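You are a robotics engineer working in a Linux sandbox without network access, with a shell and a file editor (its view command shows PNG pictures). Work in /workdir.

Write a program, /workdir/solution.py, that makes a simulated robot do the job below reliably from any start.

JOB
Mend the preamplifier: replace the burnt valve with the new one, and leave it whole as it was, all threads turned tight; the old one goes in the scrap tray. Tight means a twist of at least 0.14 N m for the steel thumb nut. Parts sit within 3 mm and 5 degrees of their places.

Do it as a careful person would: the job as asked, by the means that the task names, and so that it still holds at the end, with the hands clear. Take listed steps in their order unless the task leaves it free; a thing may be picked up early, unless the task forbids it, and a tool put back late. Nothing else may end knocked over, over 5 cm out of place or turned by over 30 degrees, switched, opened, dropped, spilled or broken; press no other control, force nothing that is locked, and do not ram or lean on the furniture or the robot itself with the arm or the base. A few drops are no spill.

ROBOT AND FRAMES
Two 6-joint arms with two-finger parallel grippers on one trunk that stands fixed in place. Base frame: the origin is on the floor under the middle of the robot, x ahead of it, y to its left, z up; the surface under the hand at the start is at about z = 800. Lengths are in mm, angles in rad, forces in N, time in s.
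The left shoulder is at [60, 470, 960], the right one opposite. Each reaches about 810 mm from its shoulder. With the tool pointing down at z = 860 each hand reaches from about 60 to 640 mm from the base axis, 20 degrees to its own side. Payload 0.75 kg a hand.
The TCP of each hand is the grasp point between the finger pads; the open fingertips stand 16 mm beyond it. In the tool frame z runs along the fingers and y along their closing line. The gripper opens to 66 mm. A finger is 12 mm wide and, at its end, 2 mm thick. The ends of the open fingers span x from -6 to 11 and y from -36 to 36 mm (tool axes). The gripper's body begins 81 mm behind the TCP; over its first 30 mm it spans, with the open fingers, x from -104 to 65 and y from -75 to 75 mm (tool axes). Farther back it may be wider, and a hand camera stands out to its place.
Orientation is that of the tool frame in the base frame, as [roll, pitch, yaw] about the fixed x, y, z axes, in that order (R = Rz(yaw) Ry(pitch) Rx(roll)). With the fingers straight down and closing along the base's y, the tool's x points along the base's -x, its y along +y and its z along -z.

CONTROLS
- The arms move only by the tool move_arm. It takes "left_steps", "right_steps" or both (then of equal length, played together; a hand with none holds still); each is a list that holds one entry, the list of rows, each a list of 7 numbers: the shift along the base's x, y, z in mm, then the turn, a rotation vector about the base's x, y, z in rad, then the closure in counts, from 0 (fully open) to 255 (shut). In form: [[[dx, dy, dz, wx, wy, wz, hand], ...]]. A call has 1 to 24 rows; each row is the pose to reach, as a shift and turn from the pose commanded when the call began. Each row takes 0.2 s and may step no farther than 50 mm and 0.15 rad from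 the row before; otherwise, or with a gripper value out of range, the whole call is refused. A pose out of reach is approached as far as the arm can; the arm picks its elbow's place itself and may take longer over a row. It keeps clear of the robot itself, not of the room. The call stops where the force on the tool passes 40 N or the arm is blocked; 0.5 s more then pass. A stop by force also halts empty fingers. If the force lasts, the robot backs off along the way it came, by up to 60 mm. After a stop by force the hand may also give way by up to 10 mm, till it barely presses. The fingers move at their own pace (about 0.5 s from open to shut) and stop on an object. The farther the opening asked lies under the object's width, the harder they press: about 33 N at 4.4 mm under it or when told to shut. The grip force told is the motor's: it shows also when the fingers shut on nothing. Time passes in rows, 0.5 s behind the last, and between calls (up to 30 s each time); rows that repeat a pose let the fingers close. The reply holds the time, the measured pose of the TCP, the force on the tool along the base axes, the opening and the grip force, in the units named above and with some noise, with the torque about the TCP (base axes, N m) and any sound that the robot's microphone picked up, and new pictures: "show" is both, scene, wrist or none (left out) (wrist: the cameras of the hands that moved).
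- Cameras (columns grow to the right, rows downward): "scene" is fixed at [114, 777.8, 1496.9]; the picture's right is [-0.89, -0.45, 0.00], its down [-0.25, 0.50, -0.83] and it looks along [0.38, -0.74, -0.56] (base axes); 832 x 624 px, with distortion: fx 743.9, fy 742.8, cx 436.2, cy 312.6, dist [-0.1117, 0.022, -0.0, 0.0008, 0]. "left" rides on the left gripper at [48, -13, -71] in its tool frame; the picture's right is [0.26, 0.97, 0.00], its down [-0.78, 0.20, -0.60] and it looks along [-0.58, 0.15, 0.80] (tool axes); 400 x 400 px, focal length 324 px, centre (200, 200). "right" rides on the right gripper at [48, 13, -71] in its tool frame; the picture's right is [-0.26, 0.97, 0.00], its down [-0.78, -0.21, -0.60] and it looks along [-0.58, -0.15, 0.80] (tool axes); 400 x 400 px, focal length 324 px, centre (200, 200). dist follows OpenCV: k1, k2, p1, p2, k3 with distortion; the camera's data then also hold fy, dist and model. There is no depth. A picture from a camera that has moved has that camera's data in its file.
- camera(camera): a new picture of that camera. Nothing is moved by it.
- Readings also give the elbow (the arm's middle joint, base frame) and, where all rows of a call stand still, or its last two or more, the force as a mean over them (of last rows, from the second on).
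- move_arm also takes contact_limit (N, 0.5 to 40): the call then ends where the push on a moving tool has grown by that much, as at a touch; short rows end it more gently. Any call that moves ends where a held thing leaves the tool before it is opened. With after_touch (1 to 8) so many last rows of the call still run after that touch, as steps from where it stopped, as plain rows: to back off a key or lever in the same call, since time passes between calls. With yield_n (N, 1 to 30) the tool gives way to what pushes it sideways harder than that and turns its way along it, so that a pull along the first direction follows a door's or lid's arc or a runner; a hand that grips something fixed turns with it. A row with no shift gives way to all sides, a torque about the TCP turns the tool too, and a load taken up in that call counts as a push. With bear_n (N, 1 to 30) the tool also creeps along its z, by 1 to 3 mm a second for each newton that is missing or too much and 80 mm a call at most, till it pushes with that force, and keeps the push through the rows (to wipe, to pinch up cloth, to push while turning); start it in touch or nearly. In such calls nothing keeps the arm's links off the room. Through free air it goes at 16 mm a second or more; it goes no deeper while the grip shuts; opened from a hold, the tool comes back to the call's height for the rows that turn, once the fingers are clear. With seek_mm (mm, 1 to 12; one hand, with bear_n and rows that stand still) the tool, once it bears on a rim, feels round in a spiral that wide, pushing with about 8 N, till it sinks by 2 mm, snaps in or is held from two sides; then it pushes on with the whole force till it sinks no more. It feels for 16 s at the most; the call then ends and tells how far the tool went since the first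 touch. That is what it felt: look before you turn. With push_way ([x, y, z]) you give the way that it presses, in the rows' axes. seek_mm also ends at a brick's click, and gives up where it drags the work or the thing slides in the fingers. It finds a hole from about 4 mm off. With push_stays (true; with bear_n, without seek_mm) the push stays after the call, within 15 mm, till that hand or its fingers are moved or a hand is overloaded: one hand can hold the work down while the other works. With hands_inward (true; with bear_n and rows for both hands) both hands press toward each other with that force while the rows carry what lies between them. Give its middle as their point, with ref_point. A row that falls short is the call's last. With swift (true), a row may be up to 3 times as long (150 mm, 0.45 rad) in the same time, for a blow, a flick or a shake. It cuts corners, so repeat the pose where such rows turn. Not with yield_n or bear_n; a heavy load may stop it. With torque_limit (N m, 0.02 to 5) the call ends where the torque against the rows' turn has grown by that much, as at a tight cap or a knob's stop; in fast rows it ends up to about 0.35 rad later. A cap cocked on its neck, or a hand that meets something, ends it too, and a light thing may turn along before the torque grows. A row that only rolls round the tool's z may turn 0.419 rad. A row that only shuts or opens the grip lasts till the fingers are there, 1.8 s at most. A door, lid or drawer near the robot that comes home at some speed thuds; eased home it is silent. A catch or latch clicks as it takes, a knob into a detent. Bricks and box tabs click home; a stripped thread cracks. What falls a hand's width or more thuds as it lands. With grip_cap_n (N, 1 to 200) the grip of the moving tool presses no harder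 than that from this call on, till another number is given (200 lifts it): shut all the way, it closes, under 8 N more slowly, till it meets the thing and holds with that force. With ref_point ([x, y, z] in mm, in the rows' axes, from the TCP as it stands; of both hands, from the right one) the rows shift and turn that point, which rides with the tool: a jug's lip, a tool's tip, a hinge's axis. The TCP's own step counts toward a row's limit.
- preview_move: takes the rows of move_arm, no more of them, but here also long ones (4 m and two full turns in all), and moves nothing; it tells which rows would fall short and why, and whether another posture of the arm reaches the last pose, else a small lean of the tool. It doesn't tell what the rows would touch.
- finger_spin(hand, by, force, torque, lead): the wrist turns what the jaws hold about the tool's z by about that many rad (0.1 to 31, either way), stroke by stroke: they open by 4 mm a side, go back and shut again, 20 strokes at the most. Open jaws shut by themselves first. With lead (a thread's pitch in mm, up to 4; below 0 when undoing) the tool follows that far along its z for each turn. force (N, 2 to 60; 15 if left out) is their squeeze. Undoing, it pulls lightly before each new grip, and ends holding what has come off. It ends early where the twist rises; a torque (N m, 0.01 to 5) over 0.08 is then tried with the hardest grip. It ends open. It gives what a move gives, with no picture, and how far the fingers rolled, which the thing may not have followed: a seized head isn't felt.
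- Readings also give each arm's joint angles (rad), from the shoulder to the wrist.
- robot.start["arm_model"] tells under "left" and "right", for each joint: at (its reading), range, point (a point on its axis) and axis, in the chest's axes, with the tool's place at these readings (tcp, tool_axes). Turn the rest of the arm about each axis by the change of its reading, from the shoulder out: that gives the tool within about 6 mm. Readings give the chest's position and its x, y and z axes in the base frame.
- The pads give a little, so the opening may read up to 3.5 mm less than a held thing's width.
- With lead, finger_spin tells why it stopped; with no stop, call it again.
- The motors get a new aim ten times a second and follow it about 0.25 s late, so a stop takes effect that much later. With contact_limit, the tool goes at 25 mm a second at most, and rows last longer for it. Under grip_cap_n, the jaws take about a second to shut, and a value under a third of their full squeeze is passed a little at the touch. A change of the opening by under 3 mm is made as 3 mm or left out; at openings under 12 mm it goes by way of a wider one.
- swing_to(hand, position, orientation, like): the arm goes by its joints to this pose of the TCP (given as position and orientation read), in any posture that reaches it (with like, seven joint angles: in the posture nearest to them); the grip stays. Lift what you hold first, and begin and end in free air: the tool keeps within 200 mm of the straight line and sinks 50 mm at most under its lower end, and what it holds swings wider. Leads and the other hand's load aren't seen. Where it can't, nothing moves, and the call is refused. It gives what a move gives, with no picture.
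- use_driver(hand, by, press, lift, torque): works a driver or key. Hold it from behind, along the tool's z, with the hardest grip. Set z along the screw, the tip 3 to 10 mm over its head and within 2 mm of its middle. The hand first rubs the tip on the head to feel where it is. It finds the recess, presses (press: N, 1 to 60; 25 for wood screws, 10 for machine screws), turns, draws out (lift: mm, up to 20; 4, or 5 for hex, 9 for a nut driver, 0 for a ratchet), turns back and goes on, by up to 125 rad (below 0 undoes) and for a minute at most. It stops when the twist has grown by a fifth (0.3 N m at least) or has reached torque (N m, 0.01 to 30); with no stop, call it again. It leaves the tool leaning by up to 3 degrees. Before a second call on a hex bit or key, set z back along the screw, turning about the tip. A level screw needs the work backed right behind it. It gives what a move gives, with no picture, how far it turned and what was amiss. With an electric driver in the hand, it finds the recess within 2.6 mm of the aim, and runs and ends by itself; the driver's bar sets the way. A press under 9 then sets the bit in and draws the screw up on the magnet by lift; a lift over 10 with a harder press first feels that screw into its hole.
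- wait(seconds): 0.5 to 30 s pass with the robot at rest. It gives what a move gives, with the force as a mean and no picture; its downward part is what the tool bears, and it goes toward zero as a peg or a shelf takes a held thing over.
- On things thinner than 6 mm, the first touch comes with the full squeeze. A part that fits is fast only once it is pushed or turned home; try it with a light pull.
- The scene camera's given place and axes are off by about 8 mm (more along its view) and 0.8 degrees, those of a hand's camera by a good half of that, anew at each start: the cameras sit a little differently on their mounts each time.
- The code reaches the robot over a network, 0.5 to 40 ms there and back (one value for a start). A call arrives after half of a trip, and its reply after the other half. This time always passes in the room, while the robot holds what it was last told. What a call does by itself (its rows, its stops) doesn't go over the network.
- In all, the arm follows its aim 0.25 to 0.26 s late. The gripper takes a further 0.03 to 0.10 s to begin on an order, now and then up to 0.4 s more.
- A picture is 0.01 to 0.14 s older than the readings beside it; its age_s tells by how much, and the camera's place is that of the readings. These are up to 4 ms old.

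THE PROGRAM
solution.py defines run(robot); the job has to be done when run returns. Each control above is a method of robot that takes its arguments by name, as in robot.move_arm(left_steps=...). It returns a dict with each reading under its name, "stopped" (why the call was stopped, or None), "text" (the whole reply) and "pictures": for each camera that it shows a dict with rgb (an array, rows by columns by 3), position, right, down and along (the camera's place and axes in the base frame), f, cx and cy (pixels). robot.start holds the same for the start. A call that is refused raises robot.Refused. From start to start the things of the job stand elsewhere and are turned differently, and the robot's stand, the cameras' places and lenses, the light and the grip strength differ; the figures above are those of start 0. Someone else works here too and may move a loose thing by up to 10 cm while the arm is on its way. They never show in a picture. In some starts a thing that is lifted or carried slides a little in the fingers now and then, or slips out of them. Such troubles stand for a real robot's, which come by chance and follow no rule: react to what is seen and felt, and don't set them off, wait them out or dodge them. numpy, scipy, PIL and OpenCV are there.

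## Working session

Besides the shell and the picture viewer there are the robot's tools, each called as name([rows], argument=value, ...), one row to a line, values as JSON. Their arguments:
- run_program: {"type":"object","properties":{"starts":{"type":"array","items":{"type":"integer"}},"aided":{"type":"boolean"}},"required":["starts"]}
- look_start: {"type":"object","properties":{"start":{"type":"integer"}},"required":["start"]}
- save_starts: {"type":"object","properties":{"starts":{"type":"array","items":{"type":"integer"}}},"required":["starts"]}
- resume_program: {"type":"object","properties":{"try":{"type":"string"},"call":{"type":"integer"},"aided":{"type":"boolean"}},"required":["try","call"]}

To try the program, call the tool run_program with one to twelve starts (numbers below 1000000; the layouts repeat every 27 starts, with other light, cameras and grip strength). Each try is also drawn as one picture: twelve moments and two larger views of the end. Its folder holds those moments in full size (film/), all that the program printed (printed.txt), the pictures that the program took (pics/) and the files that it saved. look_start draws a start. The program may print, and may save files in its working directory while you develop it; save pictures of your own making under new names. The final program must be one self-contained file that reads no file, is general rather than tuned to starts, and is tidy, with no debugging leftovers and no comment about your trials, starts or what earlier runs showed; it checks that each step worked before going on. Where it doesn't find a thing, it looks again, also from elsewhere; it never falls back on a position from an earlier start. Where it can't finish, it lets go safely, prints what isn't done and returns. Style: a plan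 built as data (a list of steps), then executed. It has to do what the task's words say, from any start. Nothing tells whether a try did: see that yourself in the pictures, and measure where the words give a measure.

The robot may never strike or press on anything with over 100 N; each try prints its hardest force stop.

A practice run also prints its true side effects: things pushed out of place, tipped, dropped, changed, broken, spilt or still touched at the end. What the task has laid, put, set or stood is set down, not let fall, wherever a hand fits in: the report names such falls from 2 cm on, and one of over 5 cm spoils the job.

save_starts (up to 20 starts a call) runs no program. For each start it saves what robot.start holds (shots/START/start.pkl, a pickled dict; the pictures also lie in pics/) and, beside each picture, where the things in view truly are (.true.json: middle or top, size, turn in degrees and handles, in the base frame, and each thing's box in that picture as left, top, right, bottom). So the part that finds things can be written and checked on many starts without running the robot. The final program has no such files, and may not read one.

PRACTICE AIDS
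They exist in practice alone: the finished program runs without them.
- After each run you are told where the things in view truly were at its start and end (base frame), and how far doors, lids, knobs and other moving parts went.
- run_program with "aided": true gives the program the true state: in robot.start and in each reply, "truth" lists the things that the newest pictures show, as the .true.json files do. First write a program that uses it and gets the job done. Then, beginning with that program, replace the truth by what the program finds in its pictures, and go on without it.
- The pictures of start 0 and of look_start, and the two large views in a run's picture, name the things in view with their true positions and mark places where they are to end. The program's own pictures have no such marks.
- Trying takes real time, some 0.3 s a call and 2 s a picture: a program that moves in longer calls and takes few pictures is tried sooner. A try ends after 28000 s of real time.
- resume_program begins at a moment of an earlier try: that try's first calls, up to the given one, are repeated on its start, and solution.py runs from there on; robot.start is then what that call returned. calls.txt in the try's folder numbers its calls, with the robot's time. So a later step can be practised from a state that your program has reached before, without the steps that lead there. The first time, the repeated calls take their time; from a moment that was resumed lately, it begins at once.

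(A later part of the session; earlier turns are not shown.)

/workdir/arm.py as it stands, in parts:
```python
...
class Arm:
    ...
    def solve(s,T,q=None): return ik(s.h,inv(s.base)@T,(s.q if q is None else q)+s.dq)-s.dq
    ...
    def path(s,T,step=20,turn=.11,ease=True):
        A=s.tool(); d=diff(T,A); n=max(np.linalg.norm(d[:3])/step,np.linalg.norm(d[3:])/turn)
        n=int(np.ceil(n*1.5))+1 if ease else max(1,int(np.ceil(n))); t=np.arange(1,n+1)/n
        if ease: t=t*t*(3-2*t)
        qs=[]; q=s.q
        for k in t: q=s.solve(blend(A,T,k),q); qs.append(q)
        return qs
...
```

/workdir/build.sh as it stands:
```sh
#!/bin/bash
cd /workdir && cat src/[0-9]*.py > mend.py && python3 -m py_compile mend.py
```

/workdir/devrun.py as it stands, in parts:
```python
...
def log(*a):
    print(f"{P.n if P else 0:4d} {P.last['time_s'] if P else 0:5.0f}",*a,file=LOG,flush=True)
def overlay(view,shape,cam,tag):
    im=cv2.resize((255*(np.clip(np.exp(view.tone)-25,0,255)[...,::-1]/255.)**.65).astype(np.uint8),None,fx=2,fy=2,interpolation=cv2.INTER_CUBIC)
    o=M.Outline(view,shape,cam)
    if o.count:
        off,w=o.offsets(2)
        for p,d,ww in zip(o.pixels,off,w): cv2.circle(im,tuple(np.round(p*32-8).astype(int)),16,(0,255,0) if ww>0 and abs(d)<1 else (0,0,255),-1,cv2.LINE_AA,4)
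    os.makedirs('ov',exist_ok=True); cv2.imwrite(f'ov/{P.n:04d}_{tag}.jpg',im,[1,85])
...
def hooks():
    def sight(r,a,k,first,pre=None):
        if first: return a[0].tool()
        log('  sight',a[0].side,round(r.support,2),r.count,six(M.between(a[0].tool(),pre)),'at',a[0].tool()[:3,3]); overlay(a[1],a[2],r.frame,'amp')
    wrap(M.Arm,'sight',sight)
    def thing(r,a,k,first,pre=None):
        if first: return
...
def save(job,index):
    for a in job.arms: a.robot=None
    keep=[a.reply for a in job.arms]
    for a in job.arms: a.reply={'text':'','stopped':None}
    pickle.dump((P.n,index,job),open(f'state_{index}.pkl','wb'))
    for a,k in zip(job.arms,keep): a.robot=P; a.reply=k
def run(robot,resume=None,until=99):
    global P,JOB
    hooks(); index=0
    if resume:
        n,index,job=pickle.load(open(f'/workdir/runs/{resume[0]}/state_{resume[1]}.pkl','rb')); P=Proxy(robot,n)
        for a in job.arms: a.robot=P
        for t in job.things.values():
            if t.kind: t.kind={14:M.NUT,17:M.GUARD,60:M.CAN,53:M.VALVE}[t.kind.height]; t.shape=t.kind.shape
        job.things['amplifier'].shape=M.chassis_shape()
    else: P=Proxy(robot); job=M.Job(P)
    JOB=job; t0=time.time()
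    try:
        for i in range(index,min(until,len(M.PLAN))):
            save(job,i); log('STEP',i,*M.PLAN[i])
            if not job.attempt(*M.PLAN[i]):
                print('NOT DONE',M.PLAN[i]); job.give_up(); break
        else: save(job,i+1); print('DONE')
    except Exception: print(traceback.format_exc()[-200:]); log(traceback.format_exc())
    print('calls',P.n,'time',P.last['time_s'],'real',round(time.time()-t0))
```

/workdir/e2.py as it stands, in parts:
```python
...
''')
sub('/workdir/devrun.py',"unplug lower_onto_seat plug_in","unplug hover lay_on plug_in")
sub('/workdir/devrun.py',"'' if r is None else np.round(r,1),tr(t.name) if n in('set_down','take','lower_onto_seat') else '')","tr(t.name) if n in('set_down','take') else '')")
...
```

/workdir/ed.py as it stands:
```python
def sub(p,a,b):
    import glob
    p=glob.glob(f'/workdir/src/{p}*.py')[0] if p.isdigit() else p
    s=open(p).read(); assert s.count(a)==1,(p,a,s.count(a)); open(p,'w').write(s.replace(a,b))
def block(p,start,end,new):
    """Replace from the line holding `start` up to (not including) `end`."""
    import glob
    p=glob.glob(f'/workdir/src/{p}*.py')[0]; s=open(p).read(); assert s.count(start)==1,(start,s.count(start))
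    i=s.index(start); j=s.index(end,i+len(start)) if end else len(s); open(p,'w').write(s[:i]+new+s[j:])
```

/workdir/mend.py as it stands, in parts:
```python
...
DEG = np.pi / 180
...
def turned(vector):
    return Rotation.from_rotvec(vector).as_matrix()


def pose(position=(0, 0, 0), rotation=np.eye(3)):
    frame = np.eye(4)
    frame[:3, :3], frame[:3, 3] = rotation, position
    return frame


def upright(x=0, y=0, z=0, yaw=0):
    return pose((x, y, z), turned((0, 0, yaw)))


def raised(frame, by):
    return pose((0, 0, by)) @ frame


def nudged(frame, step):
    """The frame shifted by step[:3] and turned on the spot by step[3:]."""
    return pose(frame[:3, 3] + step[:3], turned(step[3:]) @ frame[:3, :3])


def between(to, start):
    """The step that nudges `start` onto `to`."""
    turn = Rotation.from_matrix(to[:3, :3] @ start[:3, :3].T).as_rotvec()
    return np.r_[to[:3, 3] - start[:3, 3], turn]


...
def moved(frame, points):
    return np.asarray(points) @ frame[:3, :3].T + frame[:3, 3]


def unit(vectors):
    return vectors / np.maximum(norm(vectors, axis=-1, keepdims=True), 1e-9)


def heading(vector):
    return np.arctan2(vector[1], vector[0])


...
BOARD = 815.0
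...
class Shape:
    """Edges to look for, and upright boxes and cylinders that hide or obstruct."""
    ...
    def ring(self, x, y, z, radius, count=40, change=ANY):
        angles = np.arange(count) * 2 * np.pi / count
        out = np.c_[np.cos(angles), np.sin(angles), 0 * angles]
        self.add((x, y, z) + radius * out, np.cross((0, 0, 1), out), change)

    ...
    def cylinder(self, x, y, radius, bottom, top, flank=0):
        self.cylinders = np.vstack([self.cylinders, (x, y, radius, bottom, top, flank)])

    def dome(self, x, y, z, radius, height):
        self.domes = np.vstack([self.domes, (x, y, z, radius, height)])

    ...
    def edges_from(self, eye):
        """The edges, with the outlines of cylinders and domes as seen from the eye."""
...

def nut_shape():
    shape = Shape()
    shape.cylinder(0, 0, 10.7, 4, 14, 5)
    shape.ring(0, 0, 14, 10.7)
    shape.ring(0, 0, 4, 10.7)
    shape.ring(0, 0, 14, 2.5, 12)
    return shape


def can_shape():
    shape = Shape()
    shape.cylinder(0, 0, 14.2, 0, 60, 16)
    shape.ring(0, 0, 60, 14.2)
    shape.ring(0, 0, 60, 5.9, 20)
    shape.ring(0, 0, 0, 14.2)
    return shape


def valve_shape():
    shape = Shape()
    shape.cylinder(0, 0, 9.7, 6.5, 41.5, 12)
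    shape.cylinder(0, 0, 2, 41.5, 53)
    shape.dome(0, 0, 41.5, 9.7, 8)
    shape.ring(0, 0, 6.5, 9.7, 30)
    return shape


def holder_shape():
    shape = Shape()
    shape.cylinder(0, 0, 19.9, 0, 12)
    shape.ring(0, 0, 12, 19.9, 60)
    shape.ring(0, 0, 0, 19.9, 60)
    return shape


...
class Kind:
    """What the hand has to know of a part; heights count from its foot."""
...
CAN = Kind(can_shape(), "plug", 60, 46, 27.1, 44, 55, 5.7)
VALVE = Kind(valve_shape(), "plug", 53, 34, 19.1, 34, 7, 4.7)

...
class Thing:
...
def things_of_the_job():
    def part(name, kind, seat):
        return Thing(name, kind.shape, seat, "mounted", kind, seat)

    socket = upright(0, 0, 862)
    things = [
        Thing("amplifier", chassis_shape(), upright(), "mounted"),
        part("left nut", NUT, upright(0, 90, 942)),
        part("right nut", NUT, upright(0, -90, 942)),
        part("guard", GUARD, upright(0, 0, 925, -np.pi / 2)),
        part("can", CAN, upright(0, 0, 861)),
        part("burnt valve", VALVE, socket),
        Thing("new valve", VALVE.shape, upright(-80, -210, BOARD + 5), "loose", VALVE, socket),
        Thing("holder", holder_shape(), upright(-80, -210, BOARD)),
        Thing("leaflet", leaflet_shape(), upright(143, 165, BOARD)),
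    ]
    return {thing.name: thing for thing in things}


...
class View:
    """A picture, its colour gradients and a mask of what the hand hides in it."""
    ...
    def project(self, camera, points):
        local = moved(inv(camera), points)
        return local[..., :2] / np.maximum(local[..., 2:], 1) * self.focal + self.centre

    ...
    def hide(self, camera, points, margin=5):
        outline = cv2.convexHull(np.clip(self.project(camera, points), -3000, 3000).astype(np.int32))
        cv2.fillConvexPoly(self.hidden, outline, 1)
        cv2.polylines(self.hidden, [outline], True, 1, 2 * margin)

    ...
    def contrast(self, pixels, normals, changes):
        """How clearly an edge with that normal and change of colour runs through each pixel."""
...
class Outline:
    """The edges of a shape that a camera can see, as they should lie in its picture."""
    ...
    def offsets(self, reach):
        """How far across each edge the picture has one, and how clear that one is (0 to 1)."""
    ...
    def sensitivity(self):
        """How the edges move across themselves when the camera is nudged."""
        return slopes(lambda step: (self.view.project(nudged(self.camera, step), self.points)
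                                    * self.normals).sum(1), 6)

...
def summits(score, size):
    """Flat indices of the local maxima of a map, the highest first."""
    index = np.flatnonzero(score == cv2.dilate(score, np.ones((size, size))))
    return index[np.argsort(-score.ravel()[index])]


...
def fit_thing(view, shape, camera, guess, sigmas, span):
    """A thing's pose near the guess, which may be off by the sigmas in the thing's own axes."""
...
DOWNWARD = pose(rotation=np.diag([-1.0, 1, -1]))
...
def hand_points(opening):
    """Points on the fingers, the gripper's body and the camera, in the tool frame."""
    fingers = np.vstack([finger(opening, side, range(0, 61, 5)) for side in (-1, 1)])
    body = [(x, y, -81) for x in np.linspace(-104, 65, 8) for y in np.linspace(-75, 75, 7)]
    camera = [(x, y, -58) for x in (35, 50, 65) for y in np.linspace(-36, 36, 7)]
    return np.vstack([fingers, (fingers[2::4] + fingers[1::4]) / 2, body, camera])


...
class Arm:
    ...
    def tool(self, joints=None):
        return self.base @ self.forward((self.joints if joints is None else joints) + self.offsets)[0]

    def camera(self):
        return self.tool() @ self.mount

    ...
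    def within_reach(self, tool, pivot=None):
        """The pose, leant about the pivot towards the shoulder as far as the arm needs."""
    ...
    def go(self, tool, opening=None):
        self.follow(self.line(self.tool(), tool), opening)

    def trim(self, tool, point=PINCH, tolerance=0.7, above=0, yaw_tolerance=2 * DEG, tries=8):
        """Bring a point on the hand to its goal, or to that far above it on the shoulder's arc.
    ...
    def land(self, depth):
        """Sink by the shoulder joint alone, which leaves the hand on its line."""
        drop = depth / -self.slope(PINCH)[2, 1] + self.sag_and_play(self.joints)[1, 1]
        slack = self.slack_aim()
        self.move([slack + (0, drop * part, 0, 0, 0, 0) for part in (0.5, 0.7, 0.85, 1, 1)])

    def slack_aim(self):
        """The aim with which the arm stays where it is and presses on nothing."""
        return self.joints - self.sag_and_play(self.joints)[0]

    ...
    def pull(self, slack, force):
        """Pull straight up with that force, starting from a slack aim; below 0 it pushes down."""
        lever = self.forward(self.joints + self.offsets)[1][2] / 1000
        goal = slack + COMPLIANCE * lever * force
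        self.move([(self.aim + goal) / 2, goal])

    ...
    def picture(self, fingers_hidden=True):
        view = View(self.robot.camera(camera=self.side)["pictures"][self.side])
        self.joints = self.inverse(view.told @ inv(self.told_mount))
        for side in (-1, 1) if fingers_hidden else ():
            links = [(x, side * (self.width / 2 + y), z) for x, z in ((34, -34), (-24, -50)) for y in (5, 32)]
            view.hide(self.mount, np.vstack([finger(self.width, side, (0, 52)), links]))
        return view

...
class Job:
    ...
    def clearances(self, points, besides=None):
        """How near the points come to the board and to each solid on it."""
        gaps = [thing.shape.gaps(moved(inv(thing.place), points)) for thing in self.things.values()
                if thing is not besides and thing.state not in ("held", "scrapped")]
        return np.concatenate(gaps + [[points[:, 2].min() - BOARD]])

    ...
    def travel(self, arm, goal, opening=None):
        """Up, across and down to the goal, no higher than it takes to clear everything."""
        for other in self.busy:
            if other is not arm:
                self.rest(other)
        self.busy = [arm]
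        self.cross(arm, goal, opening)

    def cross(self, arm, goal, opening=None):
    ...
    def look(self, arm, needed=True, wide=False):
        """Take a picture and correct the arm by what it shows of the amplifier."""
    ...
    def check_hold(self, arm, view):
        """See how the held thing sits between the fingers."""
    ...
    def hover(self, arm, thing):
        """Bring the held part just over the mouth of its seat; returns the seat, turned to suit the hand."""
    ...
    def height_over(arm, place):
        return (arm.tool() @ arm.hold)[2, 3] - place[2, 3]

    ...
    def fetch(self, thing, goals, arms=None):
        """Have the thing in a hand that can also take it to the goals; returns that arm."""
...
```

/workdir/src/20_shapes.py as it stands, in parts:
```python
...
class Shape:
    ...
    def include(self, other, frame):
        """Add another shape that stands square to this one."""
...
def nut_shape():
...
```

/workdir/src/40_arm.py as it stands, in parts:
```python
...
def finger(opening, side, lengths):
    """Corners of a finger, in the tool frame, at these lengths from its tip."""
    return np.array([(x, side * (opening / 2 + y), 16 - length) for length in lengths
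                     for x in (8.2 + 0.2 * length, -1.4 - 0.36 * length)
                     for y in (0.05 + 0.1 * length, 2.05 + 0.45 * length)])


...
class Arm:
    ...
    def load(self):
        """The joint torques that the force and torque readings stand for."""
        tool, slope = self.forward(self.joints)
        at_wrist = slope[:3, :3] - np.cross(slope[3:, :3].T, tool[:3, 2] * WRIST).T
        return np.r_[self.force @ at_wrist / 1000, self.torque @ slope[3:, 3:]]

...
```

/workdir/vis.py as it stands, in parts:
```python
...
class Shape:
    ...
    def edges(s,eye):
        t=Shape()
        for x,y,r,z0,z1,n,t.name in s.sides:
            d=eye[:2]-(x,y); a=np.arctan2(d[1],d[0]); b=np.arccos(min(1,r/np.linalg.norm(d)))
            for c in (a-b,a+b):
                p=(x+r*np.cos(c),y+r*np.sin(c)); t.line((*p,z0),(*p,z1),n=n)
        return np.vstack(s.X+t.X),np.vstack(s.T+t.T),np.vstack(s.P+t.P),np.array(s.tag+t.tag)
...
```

View /workdir/v/a.png

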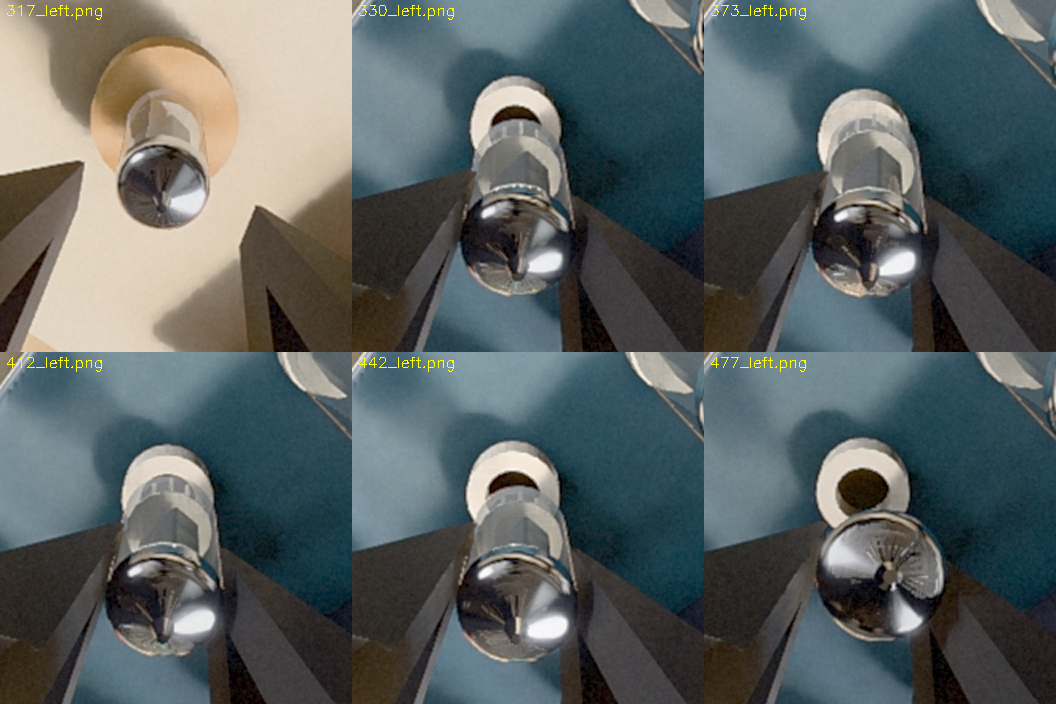

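```bash
cd /workdir; cat > t28.py <<'E'
import pickle,sys,numpy as np,cv2,mend as M
def show(f,rings,box,k=4,frame=None,g=.6):
    n,cam,guess,fr,side,w,mount,held,ne,pics,truth=pickle.load(open(f,'rb'))
    v=M.View(pics[side]); T=frame if frame is not None else (guess@M.upright(z=-34) if held else fr)
    im=(255*(np.asarray(pics[side]['rgb'])[...,::-1]/255.)**g).astype(np.uint8)
    x0,y0,x1,y1=box; im=cv2.resize(im[y0:y1,x0:x1],None,fx=k,fy=k,interpolation=cv2.INTER_LANCZOS4); out=im.copy()
    a=np.linspace(0,2*np.pi,36)
    for (r,z),c in zip(rings,[(0,0,255),(0,255,0),(255,0,0),(0,255,255),(255,0,255),(255,255,0)]):
        p=(v.project(cam,M.moved(T,np.c_[r*np.cos(a),r*np.sin(a),0*a+z]))-(x0,y0))*k
        for q in p: cv2.circle(out,tuple(np.round(q*16-8).astype(int)),16,c,-1,cv2.LINE_AA,4)
    return im,out
if __name__=='__main__':
    R=[(6,0),(9.7,6.5),(8,14),(9.7,41.5),(.3,53)]
    a=show('runs/024_start19/ov/0287.pkl',R,(140,70,250,215),4); b=show('runs/024_start19/ov/0276.pkl',R,(140,40,250,185),4)
    cv2.imwrite('v/a.png',np.hstack([a[0],a[1],b[1]]))
E
python3 t28.py
```

```text
(no output)
```

View /workdir/v/a.png

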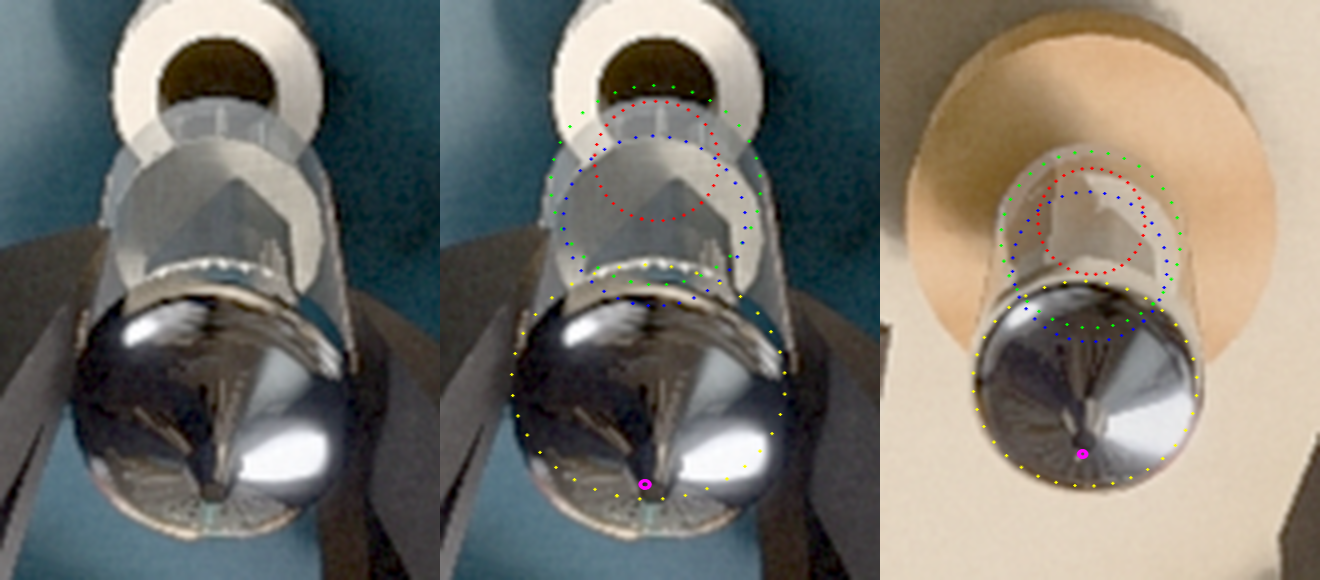

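```bash
cd /workdir; cat > e3.py <<'E'
from ed import *
sub('/workdir/devrun.py',"overlay(a[1],a[2],r.frame,'amp')\n","overlay(a[1],a[2],r.frame,'amp')\n        pickle.dump(dict(n=P.n,side=a[0].side,cam=a[0].camera(),fit=r,hidden=np.packbits(a[1].hidden),pic=P.last['pictures'][a[0].side],mounted=[t.name for t in JOB.things.values() if t.state=='mounted']),open(f'ov/{P.n:04d}.amp','wb'))\n")
sub('/workdir/devrun.py',"def run(robot,resume=None,until=99):","def run(robot,resume=None,until=99,script=None):")
sub('/workdir/devrun.py',"    try:\n        for i in range(index","    try:\n        if script: script(job); index=until=-1\n        for i in range(index")
E
python3 e3.py; cat > solution.py <<'E'
import sys; sys.path.insert(0,'/workdir')
from mend import *
import devrun,pickle
def script(job):
    a=job.left; out=[]
    for name,target,views in (('valve',(-80,-210,845),[(0,-60,125),(0,-20,150),(0,-100,150),(-25,-60,130),(-35,-50,150),(15,-60,130),(-25,-90,140),(20,-80,150)]),('nut',(-100,190,822),[(0,0,100),(-25,0,110),(-35,-30,130),(15,30,110),(0,60,130)])):
        for tilt,yaw,dist in views:
            t=a.within_reach(upright(*target,yaw*DEG)@pose(rotation=turned((0,tilt*DEG,0)))@DOWNWARD@pose(-moved(a.mount,(0,-.25*dist,dist))),np.array(target,float))
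            gap=job.clearances(moved(t,hand_points(66))).min()
            if gap<6: print('skip',tilt,yaw,gap); continue
            job.travel(a,t,66); v=job.look(a,needed=False); out.append((name,a.camera(),devrun.P.last['pictures']['left'],v.hidden))
    pickle.dump(out,open('views.pkl','wb'))
def run(robot): devrun.run(robot,resume=('024_start19',6),script=script)
E
```

```text
(no output)
```

resume_program(try="024_start19", call=270)

```text
start 19: the program ran to its end; ended at 491 s after 29 calls; force stops 0; side effects: none; picture: runs/025_start19/film.png
truly, at the start (base frame, mm): valve guard middle [390.0, 165.0, 933.0], turned -90.0 degrees; tall valve middle [390.0, 215.0, 898.0], turned -90.0 degrees; tall valve middle [390.0, 115.0, 898.0], turned -90.0 degrees; new valve middle [310.0, -45.0, 846.0], turned 90.0 degrees; screening can middle [390.0, 165.0, 891.0], turned -90.0 degrees; steel thumb nut middle [390.0, 255.0, 949.0], turned -90.0 degrees; steel thumb nut middle [390.0, 75.0, 949.0], turned -90.0 degrees; burnt valve middle [390.0, 165.0, 889.0], turned -90.0 degrees; scrap tray top [440.0, -55.0, 819.0], turned 90.0 degrees; preamplifier chassis middle [414.0, 165.0, 884.0], turned -90.0 degrees; repair board middle [380.0, 195.0, 813.0], turned -90.0 degrees; scrap tray middle [440.0, -55.0, 828.0], turned 90.0 degrees; preamplifier leaflet middle [630.0, 330.0, 933.0], turned -90.0 degrees
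truly, at the end (base frame, mm): valve guard middle [407.0, 414.0, 823.0], turned -91.0 degrees; new valve middle [310.0, -45.0, 846.0], turned 90.0 degrees; screening can middle [289.0, 475.0, 845.0], turned -31.0 degrees; steel thumb nut middle [291.0, 355.0, 822.0], turned 37.0 degrees; steel thumb nut middle [294.0, 416.0, 822.0], turned 5.0 degrees; repair board middle [380.0, 195.0, 813.0], turned -90.0 degrees; preamplifier chassis middle [412.0, 165.0, 884.0], turned -90.0 degrees; preamplifier leaflet middle [630.0, 330.0, 933.0], turned -90.0 degrees; map sheet middle [350.0, -530.0, 800.0], its own corners [[455.0, -381.0, 800.0], [245.0, -381.0, 800.0], [245.0, -678.0, 800.0], [455.0, -678.0, 800.0]], 100% lying open; loan card middle [580.0, 600.0, 801.0], turned -180.0 degrees; scrap tray middle [440.0, -55.0, 828.0], turned 90.0 degrees; box tag middle [600.0, -410.0, 800.0], turned -86.0 degrees; box tag middle [600.0, -485.0, 800.0], turned -95.0 degrees; magnifying glass middle [585.0, -615.0, 809.0], turned 177.0 degrees
skip -25 -90 5.159371547826498
:
  File "/workdir/devrun.py", line 109, in run
    else: save(job,i+1); print('DONE')
                   ^
UnboundLocalError: cannot access local variable 'i' where it is not associated with a value

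calls 299 time 490.7 real 35
```

```bash
cd /workdir; sed -i "s/        else: save(job,i+1); print('DONE')/        else: save(job,99); print('DONE')/" devrun.py; cat > t29.py <<'E'
import pickle,numpy as np,cv2,mend as M
V=pickle.load(open('runs/025_start19/views.pkl','rb')); ims=[]
for name,cam,pic,hid in V:
    v=M.View(pic); c=v.project(cam,np.array((-78,-210,843) if name=='valve' else (-98,190,822))).astype(int); r=70 if name=='valve' else 50
    im=(255*(np.asarray(pic['rgb'])[...,::-1]/255.)**.8).astype(np.uint8); im=cv2.copyMakeBorder(im,80,80,80,80,0)
    ims.append(cv2.resize(im[c[1]+80-r:c[1]+80+r,c[0]+80-r:c[0]+80+r],(320,320),interpolation=cv2.INTER_LANCZOS4))
cv2.imwrite('v/a.png',np.vstack([np.hstack(ims[i:i+4]) for i in range(0,12,4)]))
E
python3 t29.py
```

```text
(no output)
```

View /workdir/v/a.png

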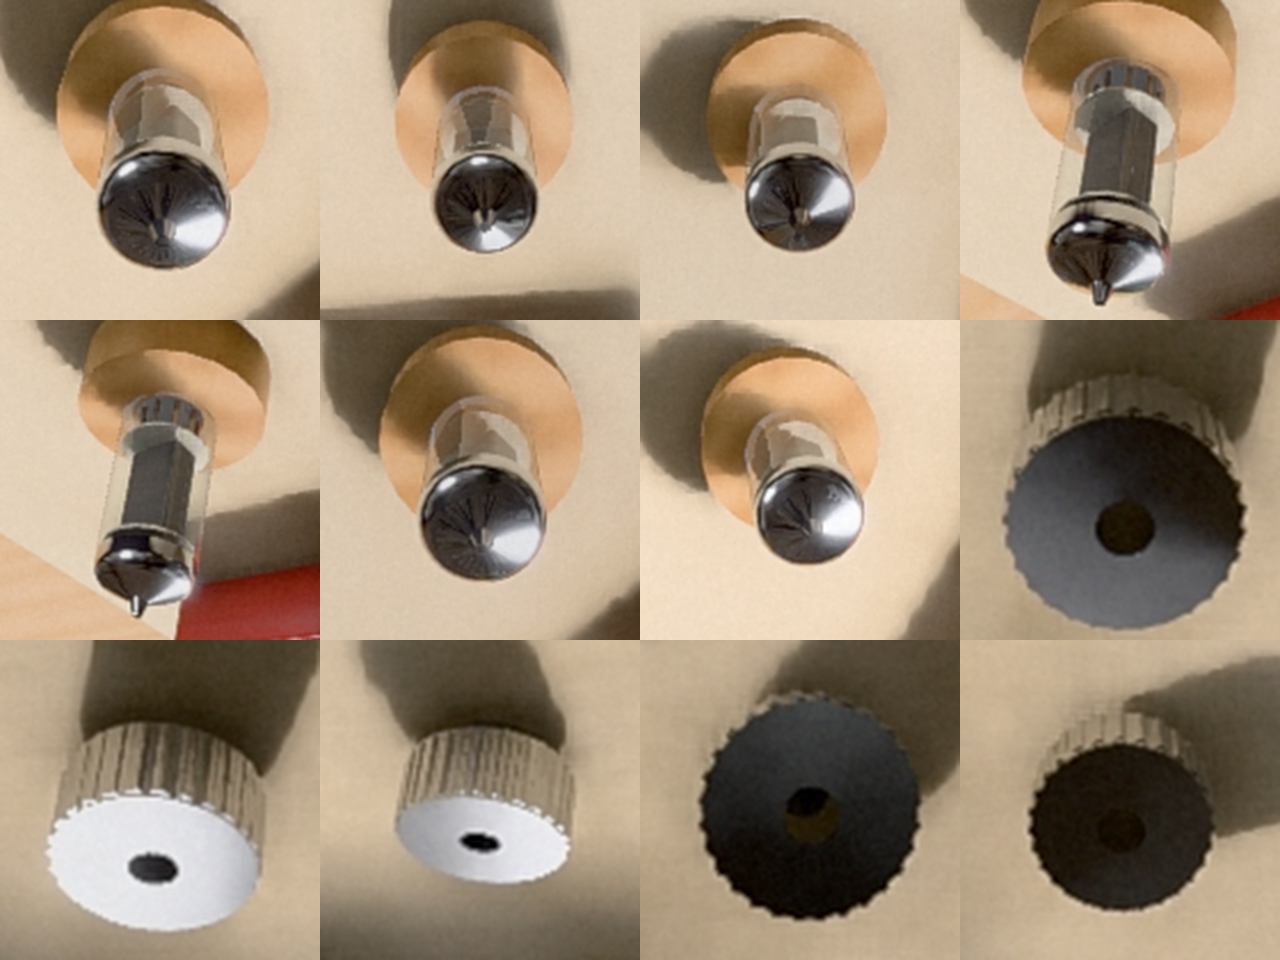

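```bash
cd /workdir; cat > t30.py <<'E'
import pickle,numpy as np,cv2,mend as M
from mend import *
np.set_printoptions(precision=2,suppress=True,linewidth=220)
V=pickle.load(open('runs/025_start19/views.pkl','rb'))
def ringmap(views,rs,zs,arc):
    out=np.zeros((len(zs),len(rs)))
    for v,cam in views:
        a=heading(cam[:3,3])+arc; o=np.c_[np.cos(a),np.sin(a),0*a]; t=np.cross((0,0,1),o)
        for i,z in enumerate(zs):
            P=rs[:,None,None]*o+(0,0,z); p=v.project(cam,P); w=unit(v.project(cam,P+t*.1)-p)
            out[i]+=np.minimum(v.contrast(p,w[...,::-1]*(1,-1),np.zeros((1,1,3))),.2).mean(1)**.7/len(views)
    return out
def peaks(m,rs,zs,n=8):
    for i in summits(m.astype(np.float32),7)[:n]: print('  r',round(rs[i%len(rs)],2),'z',round(zs[i//len(rs)],2),round(m.ravel()[i],3))
if __name__=='__main__':
    views=[]
    for name,cam,pic,hid in V[:7]:
        v=View(pic); v.hidden=hid; sh=holder_shape(); sh.cylinder(0,0,10,12,53)
        f=fit_thing(v,sh,cam,upright(-78.2,-210.4,815),(2,2,.3,.1*DEG,.1*DEG,.1*DEG),10); print(f.support,f.frame[:3,3])
        views.append((v,inv(f.frame@upright(z=5))@cam))
    pickle.dump(views,open('valveviews.pkl','wb'))
    rs=np.arange(0.5,12,.1); zs=np.arange(0,56,.2); ims=[]
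    for tag,arc in(('near',np.linspace(-1.3,1.3,30)),('far',np.pi+np.linspace(-1.3,1.3,30))):
        m=ringmap(views,rs,zs,arc); print(tag); peaks(m,rs,zs); ims.append(cv2.applyColorMap((255*m/m.max()).astype(np.uint8)[::-1],cv2.COLORMAP_JET))
    cv2.imwrite('v/a.png',cv2.resize(np.hstack(ims),None,fx=2,fy=2))
E
python3 t30.py
```

```text
0.9201556269566171 [ -78.77 -209.04  814.99]
0.817314686176086 [ -78.57 -209.34  814.98]
0.8547366838139683 [ -78.66 -209.29  814.98]
0.8957626079977533 [ -78.38 -210.05  814.95]
0.92723810399205 [ -77.69 -210.63  815.  ]
0.9005469587848265 [ -78.68 -209.39  814.99]
0.9145279112967738 [ -78.89 -209.48  814.99]
near
  r 9.4 z 43.4 0.297
  r 9.9 z 46.0 0.281
  r 7.7 z 38.2 0.273
  r 8.3 z 36.8 0.222
  r 8.1 z 45.0 0.221
  r 7.1 z 42.0 0.21
  r 9.0 z 14.6 0.208
  r 10.3 z 9.2 0.207
far
  r 9.9 z 44.6 0.288
  r 9.2 z 45.0 0.288
  r 1.7 z 40.2 0.22
  r 3.3 z 39.2 0.211
  r 2.5 z 39.8 0.21
  r 1.4 z 42.0 0.208
  r 5.4 z 36.0 0.202
  r 7.6 z 31.2 0.195
```

```bash
cd /workdir; cat > ba.py <<'E'
import numpy as np,cv2
from mend import *
def adjust(views,make,p0,sig,camsig=(.4,.4,.4,.002,.002,.002),reaches=(4,3,3,2,2,2,1.5),quiet=False):
    """views: (View, camera in shape frame). make(p)->Shape with a fixed number of edges."""
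    names=list(p0); p=np.array([p0[k] for k in names],float); s=np.array([sig.get(k,sig['*']) for k in names]); cams=[c.copy() for v,c in views]; n=len(p)
    mk=lambda q:make(dict(zip(names,q)))
    for reach in reaches:
        H=np.diag(1/s**2); g=(np.array([p0[k] for k in names])-p)/s**2; keep=[]; sup=[]
        sh=mk(p); shs=[mk(p+.01*e) for e in np.eye(n)]
        for (v,c0),c in zip(views,cams):
            o=Outline(v,sh,c)
            if o.count<8: keep.append(None); continue
            E=sh.edges_from(c[:3,3])[:,:3]; idx=np.array([np.argmin(norm(E-q,axis=1)) for q in o.points])
            off,w=o.offsets(reach); A=o.sensitivity()
            B=np.stack([((v.project(c,t.edges_from(c[:3,3])[idx,:3])-o.pixels)*o.normals).sum(1)/.01 for t in shs],1)
            tr=w/(1+(off/(.4*reach))**2)**2; P=np.diag(1/np.array(camsig)**2); 
            AA=A.T@(tr[:,None]*A)+P; AB=A.T@(tr[:,None]*B); ga=A.T@(tr*off)-P@between(c,c0)
            H+=B.T@(tr[:,None]*B)-AB.T@solve(AA,AB); g+=B.T@(tr*off)-AB.T@solve(AA,ga); keep.append((AA,AB,ga)); sup.append(np.mean(w*(abs(off)<1)))
        d=solve(H,g); p=p+d
        cams=[c if k is None else nudged(c,solve(k[0],k[2]-k[1]@d)) for c,k in zip(cams,keep)]
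    sd=np.sqrt(np.diag(inv(H)))
    if not quiet: print({k:(round(float(a),2),round(float(b),2)) for k,a,b in zip(names,p,sd)}); print('support',np.round(sup,2))
    return dict(zip(names,p)),cams
def draw(v,sh,c,centre,r,size=320):
    im=(255*(np.clip(np.exp(v.tone)-25,0,255)[...,::-1]/255.)**.75).astype(np.uint8); q=v.project(c,np.array(centre,float)).astype(int)
    im=cv2.copyMakeBorder(im,200,200,200,200,0); im=cv2.resize(im[q[1]+200-r:q[1]+200+r,q[0]+200-r:q[0]+200+r],(size,size),interpolation=cv2.INTER_LANCZOS4)
    o=Outline(v,sh,c)
    if o.count:
        off,w=o.offsets(2)
        for p,d,ww in zip(o.pixels,off,w): cv2.circle(im,tuple(np.round((p-q+r)*size/2/r*16-8).astype(int)),18,(0,255,0) if ww>0 and abs(d)<1 else (0,0,255),-1,cv2.LINE_AA,4)
    return im
def sheet(ims,cols,out='v/a.png'):
    while len(ims)%cols: ims.append(ims[0]*0)
    cv2.imwrite(out,np.vstack([np.hstack(ims[i:i+cols]) for i in range(0,len(ims),cols)]))
E
cat > t31.py <<'E'
import pickle
from ba import *
V=pickle.load(open('runs/025_start19/views.pkl','rb')); views=[]
for name,cam,pic,hid in V[:7]:
    v=View(pic); v.hidden=hid; views.append((v,inv(upright(-78.6,-209.5,820))@cam))
def make(p):
    s=Shape(); s.cylinder(0,0,p['hr'],-5,p['hz']); s.ring(0,0,p['hz'],p['hr'],60); s.ring(0,0,-5,p['hr'],60)
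    s.cylinder(0,0,p['cr']-.1,p['c0'],p['c1']); s.ring(0,0,p['c0'],p['cr'],40); s.ring(0,0,p['c1'],p['cr1'],40)
    s.cylinder(0,0,4,7,p['c0'])
    s.ring(0,0,p['m1'],p['mr1'],30); s.ring(0,0,p['m0'],p['mr'],30); s.ring(0,0,p['gz'],p['gr'],30)
    return s
p0=dict(hr=19.9,hz=7,cr=9.4,c0=43.4,c1=45.5,cr1=9.5,m1=38.2,mr1=8,m0=14.6,mr=8.5,gz=8,gr=9.7)
p,cams=adjust(views,make,p0,{'*':1.},(.6,.6,.3,.002,.002,.002))
sheet([draw(v,make(p),c,(0,0,27),66) for (v,_),c in zip(views,cams)],4)
print(np.array([between(c,c0) for (v,c0),c in zip(views,cams)]).round(3))
E
python3 t31.py
```

```text
{'hr': (19.89, 0.04), 'hz': (6.53, 0.14), 'cr': (9.45, 0.05), 'c0': (43.38, 0.15), 'c1': (44.35, 0.15), 'cr1': (9.43, 0.04), 'm1': (37.52, 0.24), 'mr1': (7.33, 0.12), 'm0': (14.87, 0.22), 'mr': (9.12, 0.07), 'gz': (8.44, 0.25), 'gr': (10.22, 0.08)}
support [0.8  0.78 0.79 0.71 0.69 0.82 0.85]
[[ 0.102 -0.431 -0.031 -0.    -0.    -0.   ]
 [-0.05  -0.156  0.01  -0.     0.    -0.   ]
 [ 0.05  -0.172  0.027 -0.     0.     0.   ]
 [-0.17   0.506 -0.117  0.001  0.001  0.   ]
 [-0.527  0.767 -0.206  0.002  0.002  0.   ]
 [ 0.043 -0.176  0.058  0.     0.    -0.   ]
 [ 0.213 -0.003  0.004  0.    -0.     0.   ]]
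```

View /workdir/v/a.png

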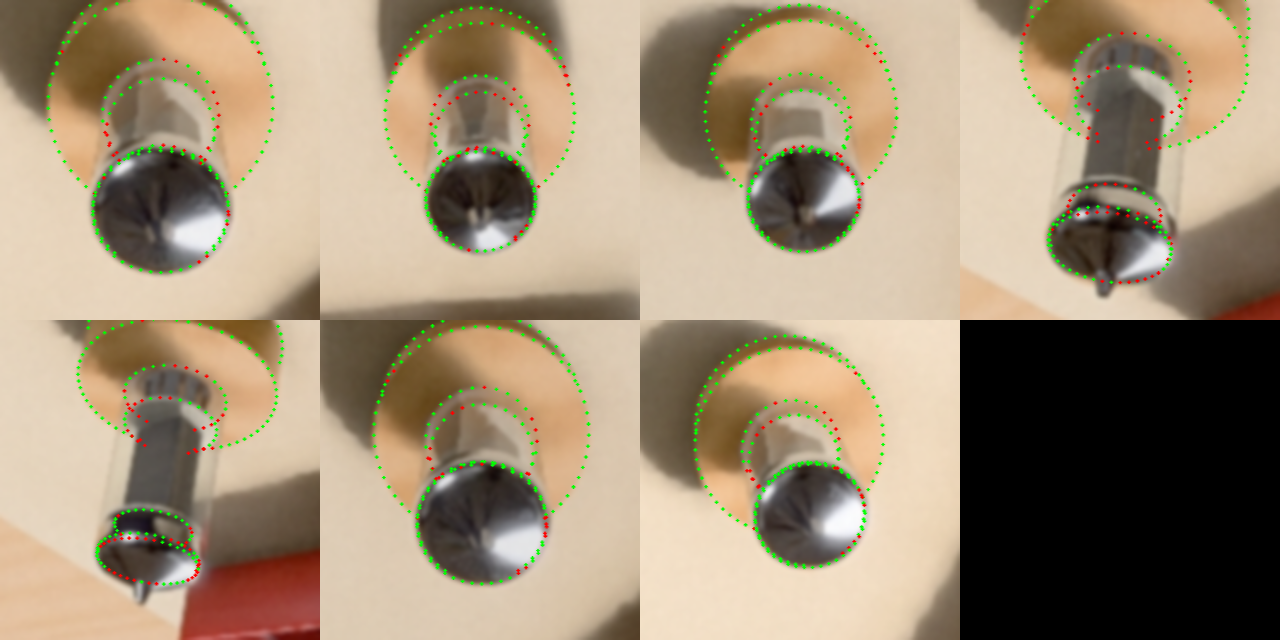

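```bash
cd /workdir; cat > t32.py <<'E'
import pickle,glob
from ba import *
np.set_printoptions(precision=1,suppress=True,linewidth=220)
def valve():
    s=Shape(); s.cylinder(0,0,9.3,43.8,44.7); s.ring(0,0,44.3,9.45,44); s.cylinder(0,0,4,9,44)
    s.ring(0,0,15.3,9.1,36); s.ring(0,0,8.9,10.2,36); return s
ims=[]; prev=None
for f in sorted(glob.glob('runs/024_start19/ov/*.pkl'))+sorted(glob.glob('runs/022_start19/ov/*.pkl')):
    n,cam,guess,fr,side,w,mount,held,ne,pics,truth=pickle.load(open(f,'rb'))
    if n<286 or not held or side!='left': continue
    v=View(pics[side])
    for sd in(-1,1): v.hide(mount,finger(w,sd,(0,52)),2)
    pv=upright(z=27); sh=Shape().include(valve(),inv(pv)); g=guess@upright(z=-7)
    fit=fit_thing(v,sh,cam,g,(.8,.5,1.5,.3*DEG,4*DEG,.1*DEG),10)
    T=truth if isinstance(truth,list) else truth['things']; t=[t for t in T if t['name']=='new valve'][0]
    d=between(inv(g)@fit.frame,np.eye(4)); foot=(inv(g)@fit.frame@inv(pv))[:2,3]
    print(n,round(fit.support,2),fit.count,d*[1,1,1,57.3,57.3,57.3],'foot',foot,'true tilt',t['tilt'],t['centre'])
    ims.append(draw(v,sh,inv(fit.frame)@cam,(0,0,8),66,300))
sheet(ims[:8],4)
V=pickle.load(open('runs/025_start19/views.pkl','rb')); views=[]
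for name,cam,pic,hid in V[7:]:
    v=View(pic); v.hidden=hid; f=fit_thing(v,nut_shape(),cam,upright(-97.5,190,815),(3,3,.3,.001,.001,.001),20); print(f.frame[:3,3],f.support); views.append((v,inv(f.frame)@cam))
def make(p):
    s=Shape(); s.cylinder(0,0,p['r0'],p['z0'],p['z1'],5); s.ring(0,0,p['z0'],p['r0']); s.ring(0,0,p['z1'],p['r1']); s.ring(0,0,p['z1'],p['b'],16); return s
adjust(views,make,dict(r0=10.7,z0=3,r1=10.7,z1=14,b=2.7),{'*':1.,'z1':.1},(.6,.6,.3,.002,.002,.002))
E
python3 t32.py
```

```text
287 0.56 91 [ 0.2  0.1  0.6  0.  -0.9 -0. ] foot [0.6 0.1] true tilt 1 [389.0, 165.0, 916.0]
289 0.51 91 [ 0.2  0.1  0.5  0.  -0.6 -0. ] foot [0.5 0.1] true tilt 0 [390.0, 165.0, 903.0]
314 0.54 93 [-0.   0.1  0.2  0.   1.2  0. ] foot [-0.6  0.1] true tilt 3 [390.0, 165.0, 900.0]
330 0.55 95 [-0.1  0.2  0.4  0.   1.6  0. ] foot [-0.8  0.2] true tilt 5 [389.0, 167.0, 897.0]
352 0.33 91 [ 0.2  0.   0.3 -0.  -0.1 -0. ] foot [0.3 0. ] true tilt 3 [389.0, 166.0, 899.0]
368 0.38 92 [ 0.4 -0.   0.7  0.   0.6  0. ] foot [ 0.1 -0. ] true tilt 1 [388.0, 166.0, 901.0]
382 0.39 92 [ 0.3 -0.1  0.3  0.   0.7 -0. ] foot [-0.  -0.1] true tilt 4 [389.0, 165.0, 903.0]
397 0.44 92 [ 0.3  0.1  0.7  0.   1.  -0. ] foot [-0.2  0.1] true tilt 4 [390.0, 166.0, 902.0]
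418 0.24 91 [-0.2  0.1 -0.3 -0.  -1.1 -0. ] foot [0.4 0.1] true tilt 24 [386.0, 164.0, 906.0]
431 0.24 91 [ 0.   0.   0.1  0.  -0.3  0. ] foot [0.2 0. ] true tilt 30 [390.0, 166.0, 907.0]
305 0.56 91 [0.6 0.2 1.5 0.  0.6 0. ] foot [0.3 0.2] true tilt 1 [389.0, 166.0, 912.0]
307 0.45 90 [ 0.4  0.   0.7 -0.  -0.4 -0. ] foot [0.6 0. ] true tilt 1 [390.0, 166.0, 897.0]
[-96.7 190.5 815. ] 0.6908612467049343
[-96.1 190.5 815. ] 0.445138455236443
[-99.4 191.6 815. ] 0.7489620728852748
[-98.4 190.5 815. ] 0.7400202322601105
[-97.8 190.8 815. ] 0.8734976613463578
{'r0': (10.96, 0.07), 'z0': (3.97, 0.19), 'r1': (10.81, 0.04), 'z1': (14.0, 0.1), 'b': (2.64, 0.06)}
support [0.8 0.5 0.8 0.8 0.8]
```

View /workdir/v/a.png

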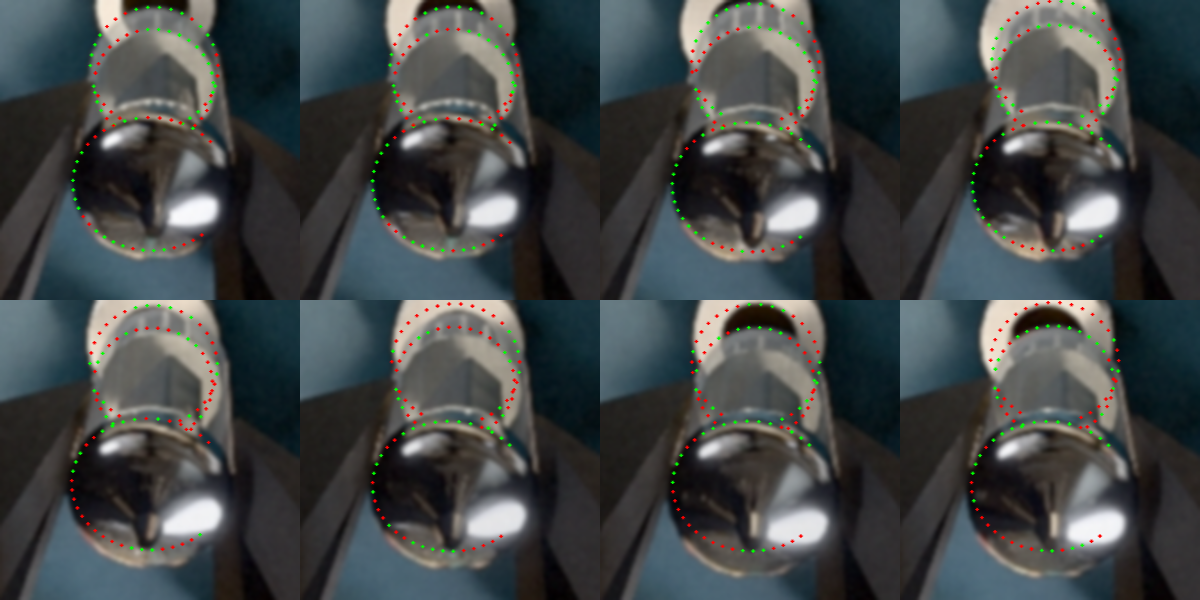

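```bash
cd /workdir; cat > e4.py <<'E'
from ed import *
block('20','def nut_shape','def can_shape','''def nut_shape():
    shape = Shape()
    shape.cylinder(0, 0, 10.8, 4, 14, 5)
    shape.ring(0, 0, 14, 10.8)
    shape.ring(0, 0, 4, 10.9)
    shape.ring(0, 0, 14, 2.65, 14)
    return shape


''')
block('20','def valve_shape','def holder_shape','''def valve_shape(clear):
    shape = Shape()
    shape.ring(0, 0, 8.9, 10.2, 36)                 # foot of the glass
    shape.cylinder(0, 0, 2, 44, 53)                 # pip
    if clear:
        shape.cylinder(0, 0, 9.3, 43.8, 44.7)       # silvered cap
        shape.ring(0, 0, 44.3, 9.45, 44)
        shape.cylinder(0, 0, 4, 9, 44)              # electrodes and their lower disc
        shape.ring(0, 0, 15.3, 9.1, 36)
    else:
        shape.cylinder(0, 0, 10.2, 8.9, 43, 14)
        shape.dome(0, 0, 43, 10.2, 6)
    return shape


''')
sub('20','VALVE = Kind(valve_shape(), "plug", 53, 34, 19.1, 34, 7, 4.7)','''OLD_VALVE = Kind(valve_shape(clear=False), "plug", 53, 34, 19.1, 34, 7, 4.7)
NEW_VALVE = Kind(valve_shape(clear=True), "plug", 53, 21, 19.1, 30, 7, 4.7)''')
sub('20','part("burnt valve", VALVE, socket)','part("burnt valve", OLD_VALVE, socket)')
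sub('20','Thing("new valve", VALVE.shape, upright(-80, -210, BOARD + 5), "loose", VALVE, socket)','Thing("new valve", NEW_VALVE.shape, upright(-80, -210, BOARD + 5), "loose", NEW_VALVE, socket)')
sub('/workdir/devrun.py',"{14:M.NUT,17:M.GUARD,60:M.CAN,53:M.VALVE}[t.kind.height]","M.things_of_the_job()[t.name].kind")
E
python3 e4.py; ./build.sh; cat > solution.py <<'E'
import sys; sys.path.insert(0,'/workdir')
from mend import *
import devrun,pickle
def script(job):
    v=job.things['new valve']; a=job.fetch(v,[v.seat]); 
    job.best_turn=lambda arm,thing,place,hold: upright(*place[:3,3],-90*DEG)
    seat=job.hover(a,v); devrun.save(job,50); out=[]
    rng=np.random.default_rng(0)
    for k in range(36):
        x,y=(0,0) if k<3 else rng.uniform(-1.6,1.6,2)
        mouth=pose((x,y,4.7))@seat
        a.trim(mouth@inv(a.hold),a.hold,.6,4,3*DEG,3)
        a.land(job.height_over(a,mouth)+2); p0=(a.tool()@a.hold)[:3,3]-(0,0,862)
        a.pull(a.slack_aim(),-9); p1=(a.tool()@a.hold)[:3,3]-(0,0,862); f=a.force
        a.picture(); t=devrun.tr('new valve')[0]
        out.append((p0,p1,f,t)); devrun.log('PECK',p0,p1,f,t)
        a.go(raised(mouth,6)@inv(a.hold))
        if k%6==5: job.check_hold(a,job.look(a))
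    pickle.dump(out,open('pecks.pkl','wb'))
def run(robot): devrun.run(robot,resume=('024_start19',6),script=script)
E
```

```text
(no output)
```

resume_program(try="024_start19", call=270, aided=true)

```text
start 19: the program ran to its end; ended at 462 s after 17 calls; force stops 0; side effects: new valve is still touched; picture: runs/026_start19/film.png
truly, at the start (base frame, mm): valve guard middle [390.0, 165.0, 933.0], turned -90.0 degrees; tall valve middle [390.0, 215.0, 898.0], turned -90.0 degrees; tall valve middle [390.0, 115.0, 898.0], turned -90.0 degrees; new valve middle [310.0, -45.0, 846.0], turned 90.0 degrees; screening can middle [390.0, 165.0, 891.0], turned -90.0 degrees; steel thumb nut middle [390.0, 255.0, 949.0], turned -90.0 degrees; steel thumb nut middle [390.0, 75.0, 949.0], turned -90.0 degrees; burnt valve middle [390.0, 165.0, 889.0], turned -90.0 degrees; scrap tray top [440.0, -55.0, 819.0], turned 90.0 degrees; preamplifier chassis middle [414.0, 165.0, 884.0], turned -90.0 degrees; repair board middle [380.0, 195.0, 813.0], turned -90.0 degrees; scrap tray middle [440.0, -55.0, 828.0], turned 90.0 degrees; preamplifier leaflet middle [630.0, 330.0, 933.0], turned -90.0 degrees
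truly, at the end (base frame, mm): valve guard middle [407.0, 414.0, 823.0], turned -91.0 degrees; tall valve middle [388.0, 215.0, 898.0], turned -90.0 degrees; tall valve middle [388.0, 115.0, 898.0], turned -90.0 degrees; new valve middle [389.0, 165.0, 902.0], turned 60.0 degrees; screening can middle [289.0, 475.0, 845.0], turned -31.0 degrees; steel thumb nut middle [291.0, 355.0, 822.0], turned 37.0 degrees; steel thumb nut middle [294.0, 416.0, 822.0], turned 5.0 degrees; burnt valve middle [440.0, -50.0, 829.0], turned -33.0 degrees; scrap tray top [440.0, -55.0, 819.0], turned 90.0 degrees; preamplifier chassis middle [412.0, 165.0, 884.0], turned -90.0 degrees; repair board middle [380.0, 195.0, 813.0], turned -90.0 degrees; scrap tray middle [440.0, -55.0, 828.0], turned 90.0 degrees; preamplifier leaflet middle [630.0, 330.0, 933.0], turned -90.0 degrees; map sheet middle [350.0, -530.0, 800.0], its own corners [[455.0, -381.0, 800.0], [245.0, -381.0, 800.0], [245.0, -678.0, 800.0], [455.0, -678.0, 800.0]], 100% lying open; box tag middle [600.0, -410.0, 800.0], turned -86.0 degrees; box tag middle [600.0, -485.0, 800.0], turned -95.0 degrees
ave
    pickle.dump((P.n,index,job),open(f'state_{index}.pkl','wb'))
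    ~~~~~~~~~~~^^^^^^^^^^^^^^^^^^^^^^^^^^^^^^^^^^^^^^^^^^^^^^^^^
AttributeError: Can't get local object 'script.<locals>.<lambda>'

calls 287 time 461.6 real 21
```

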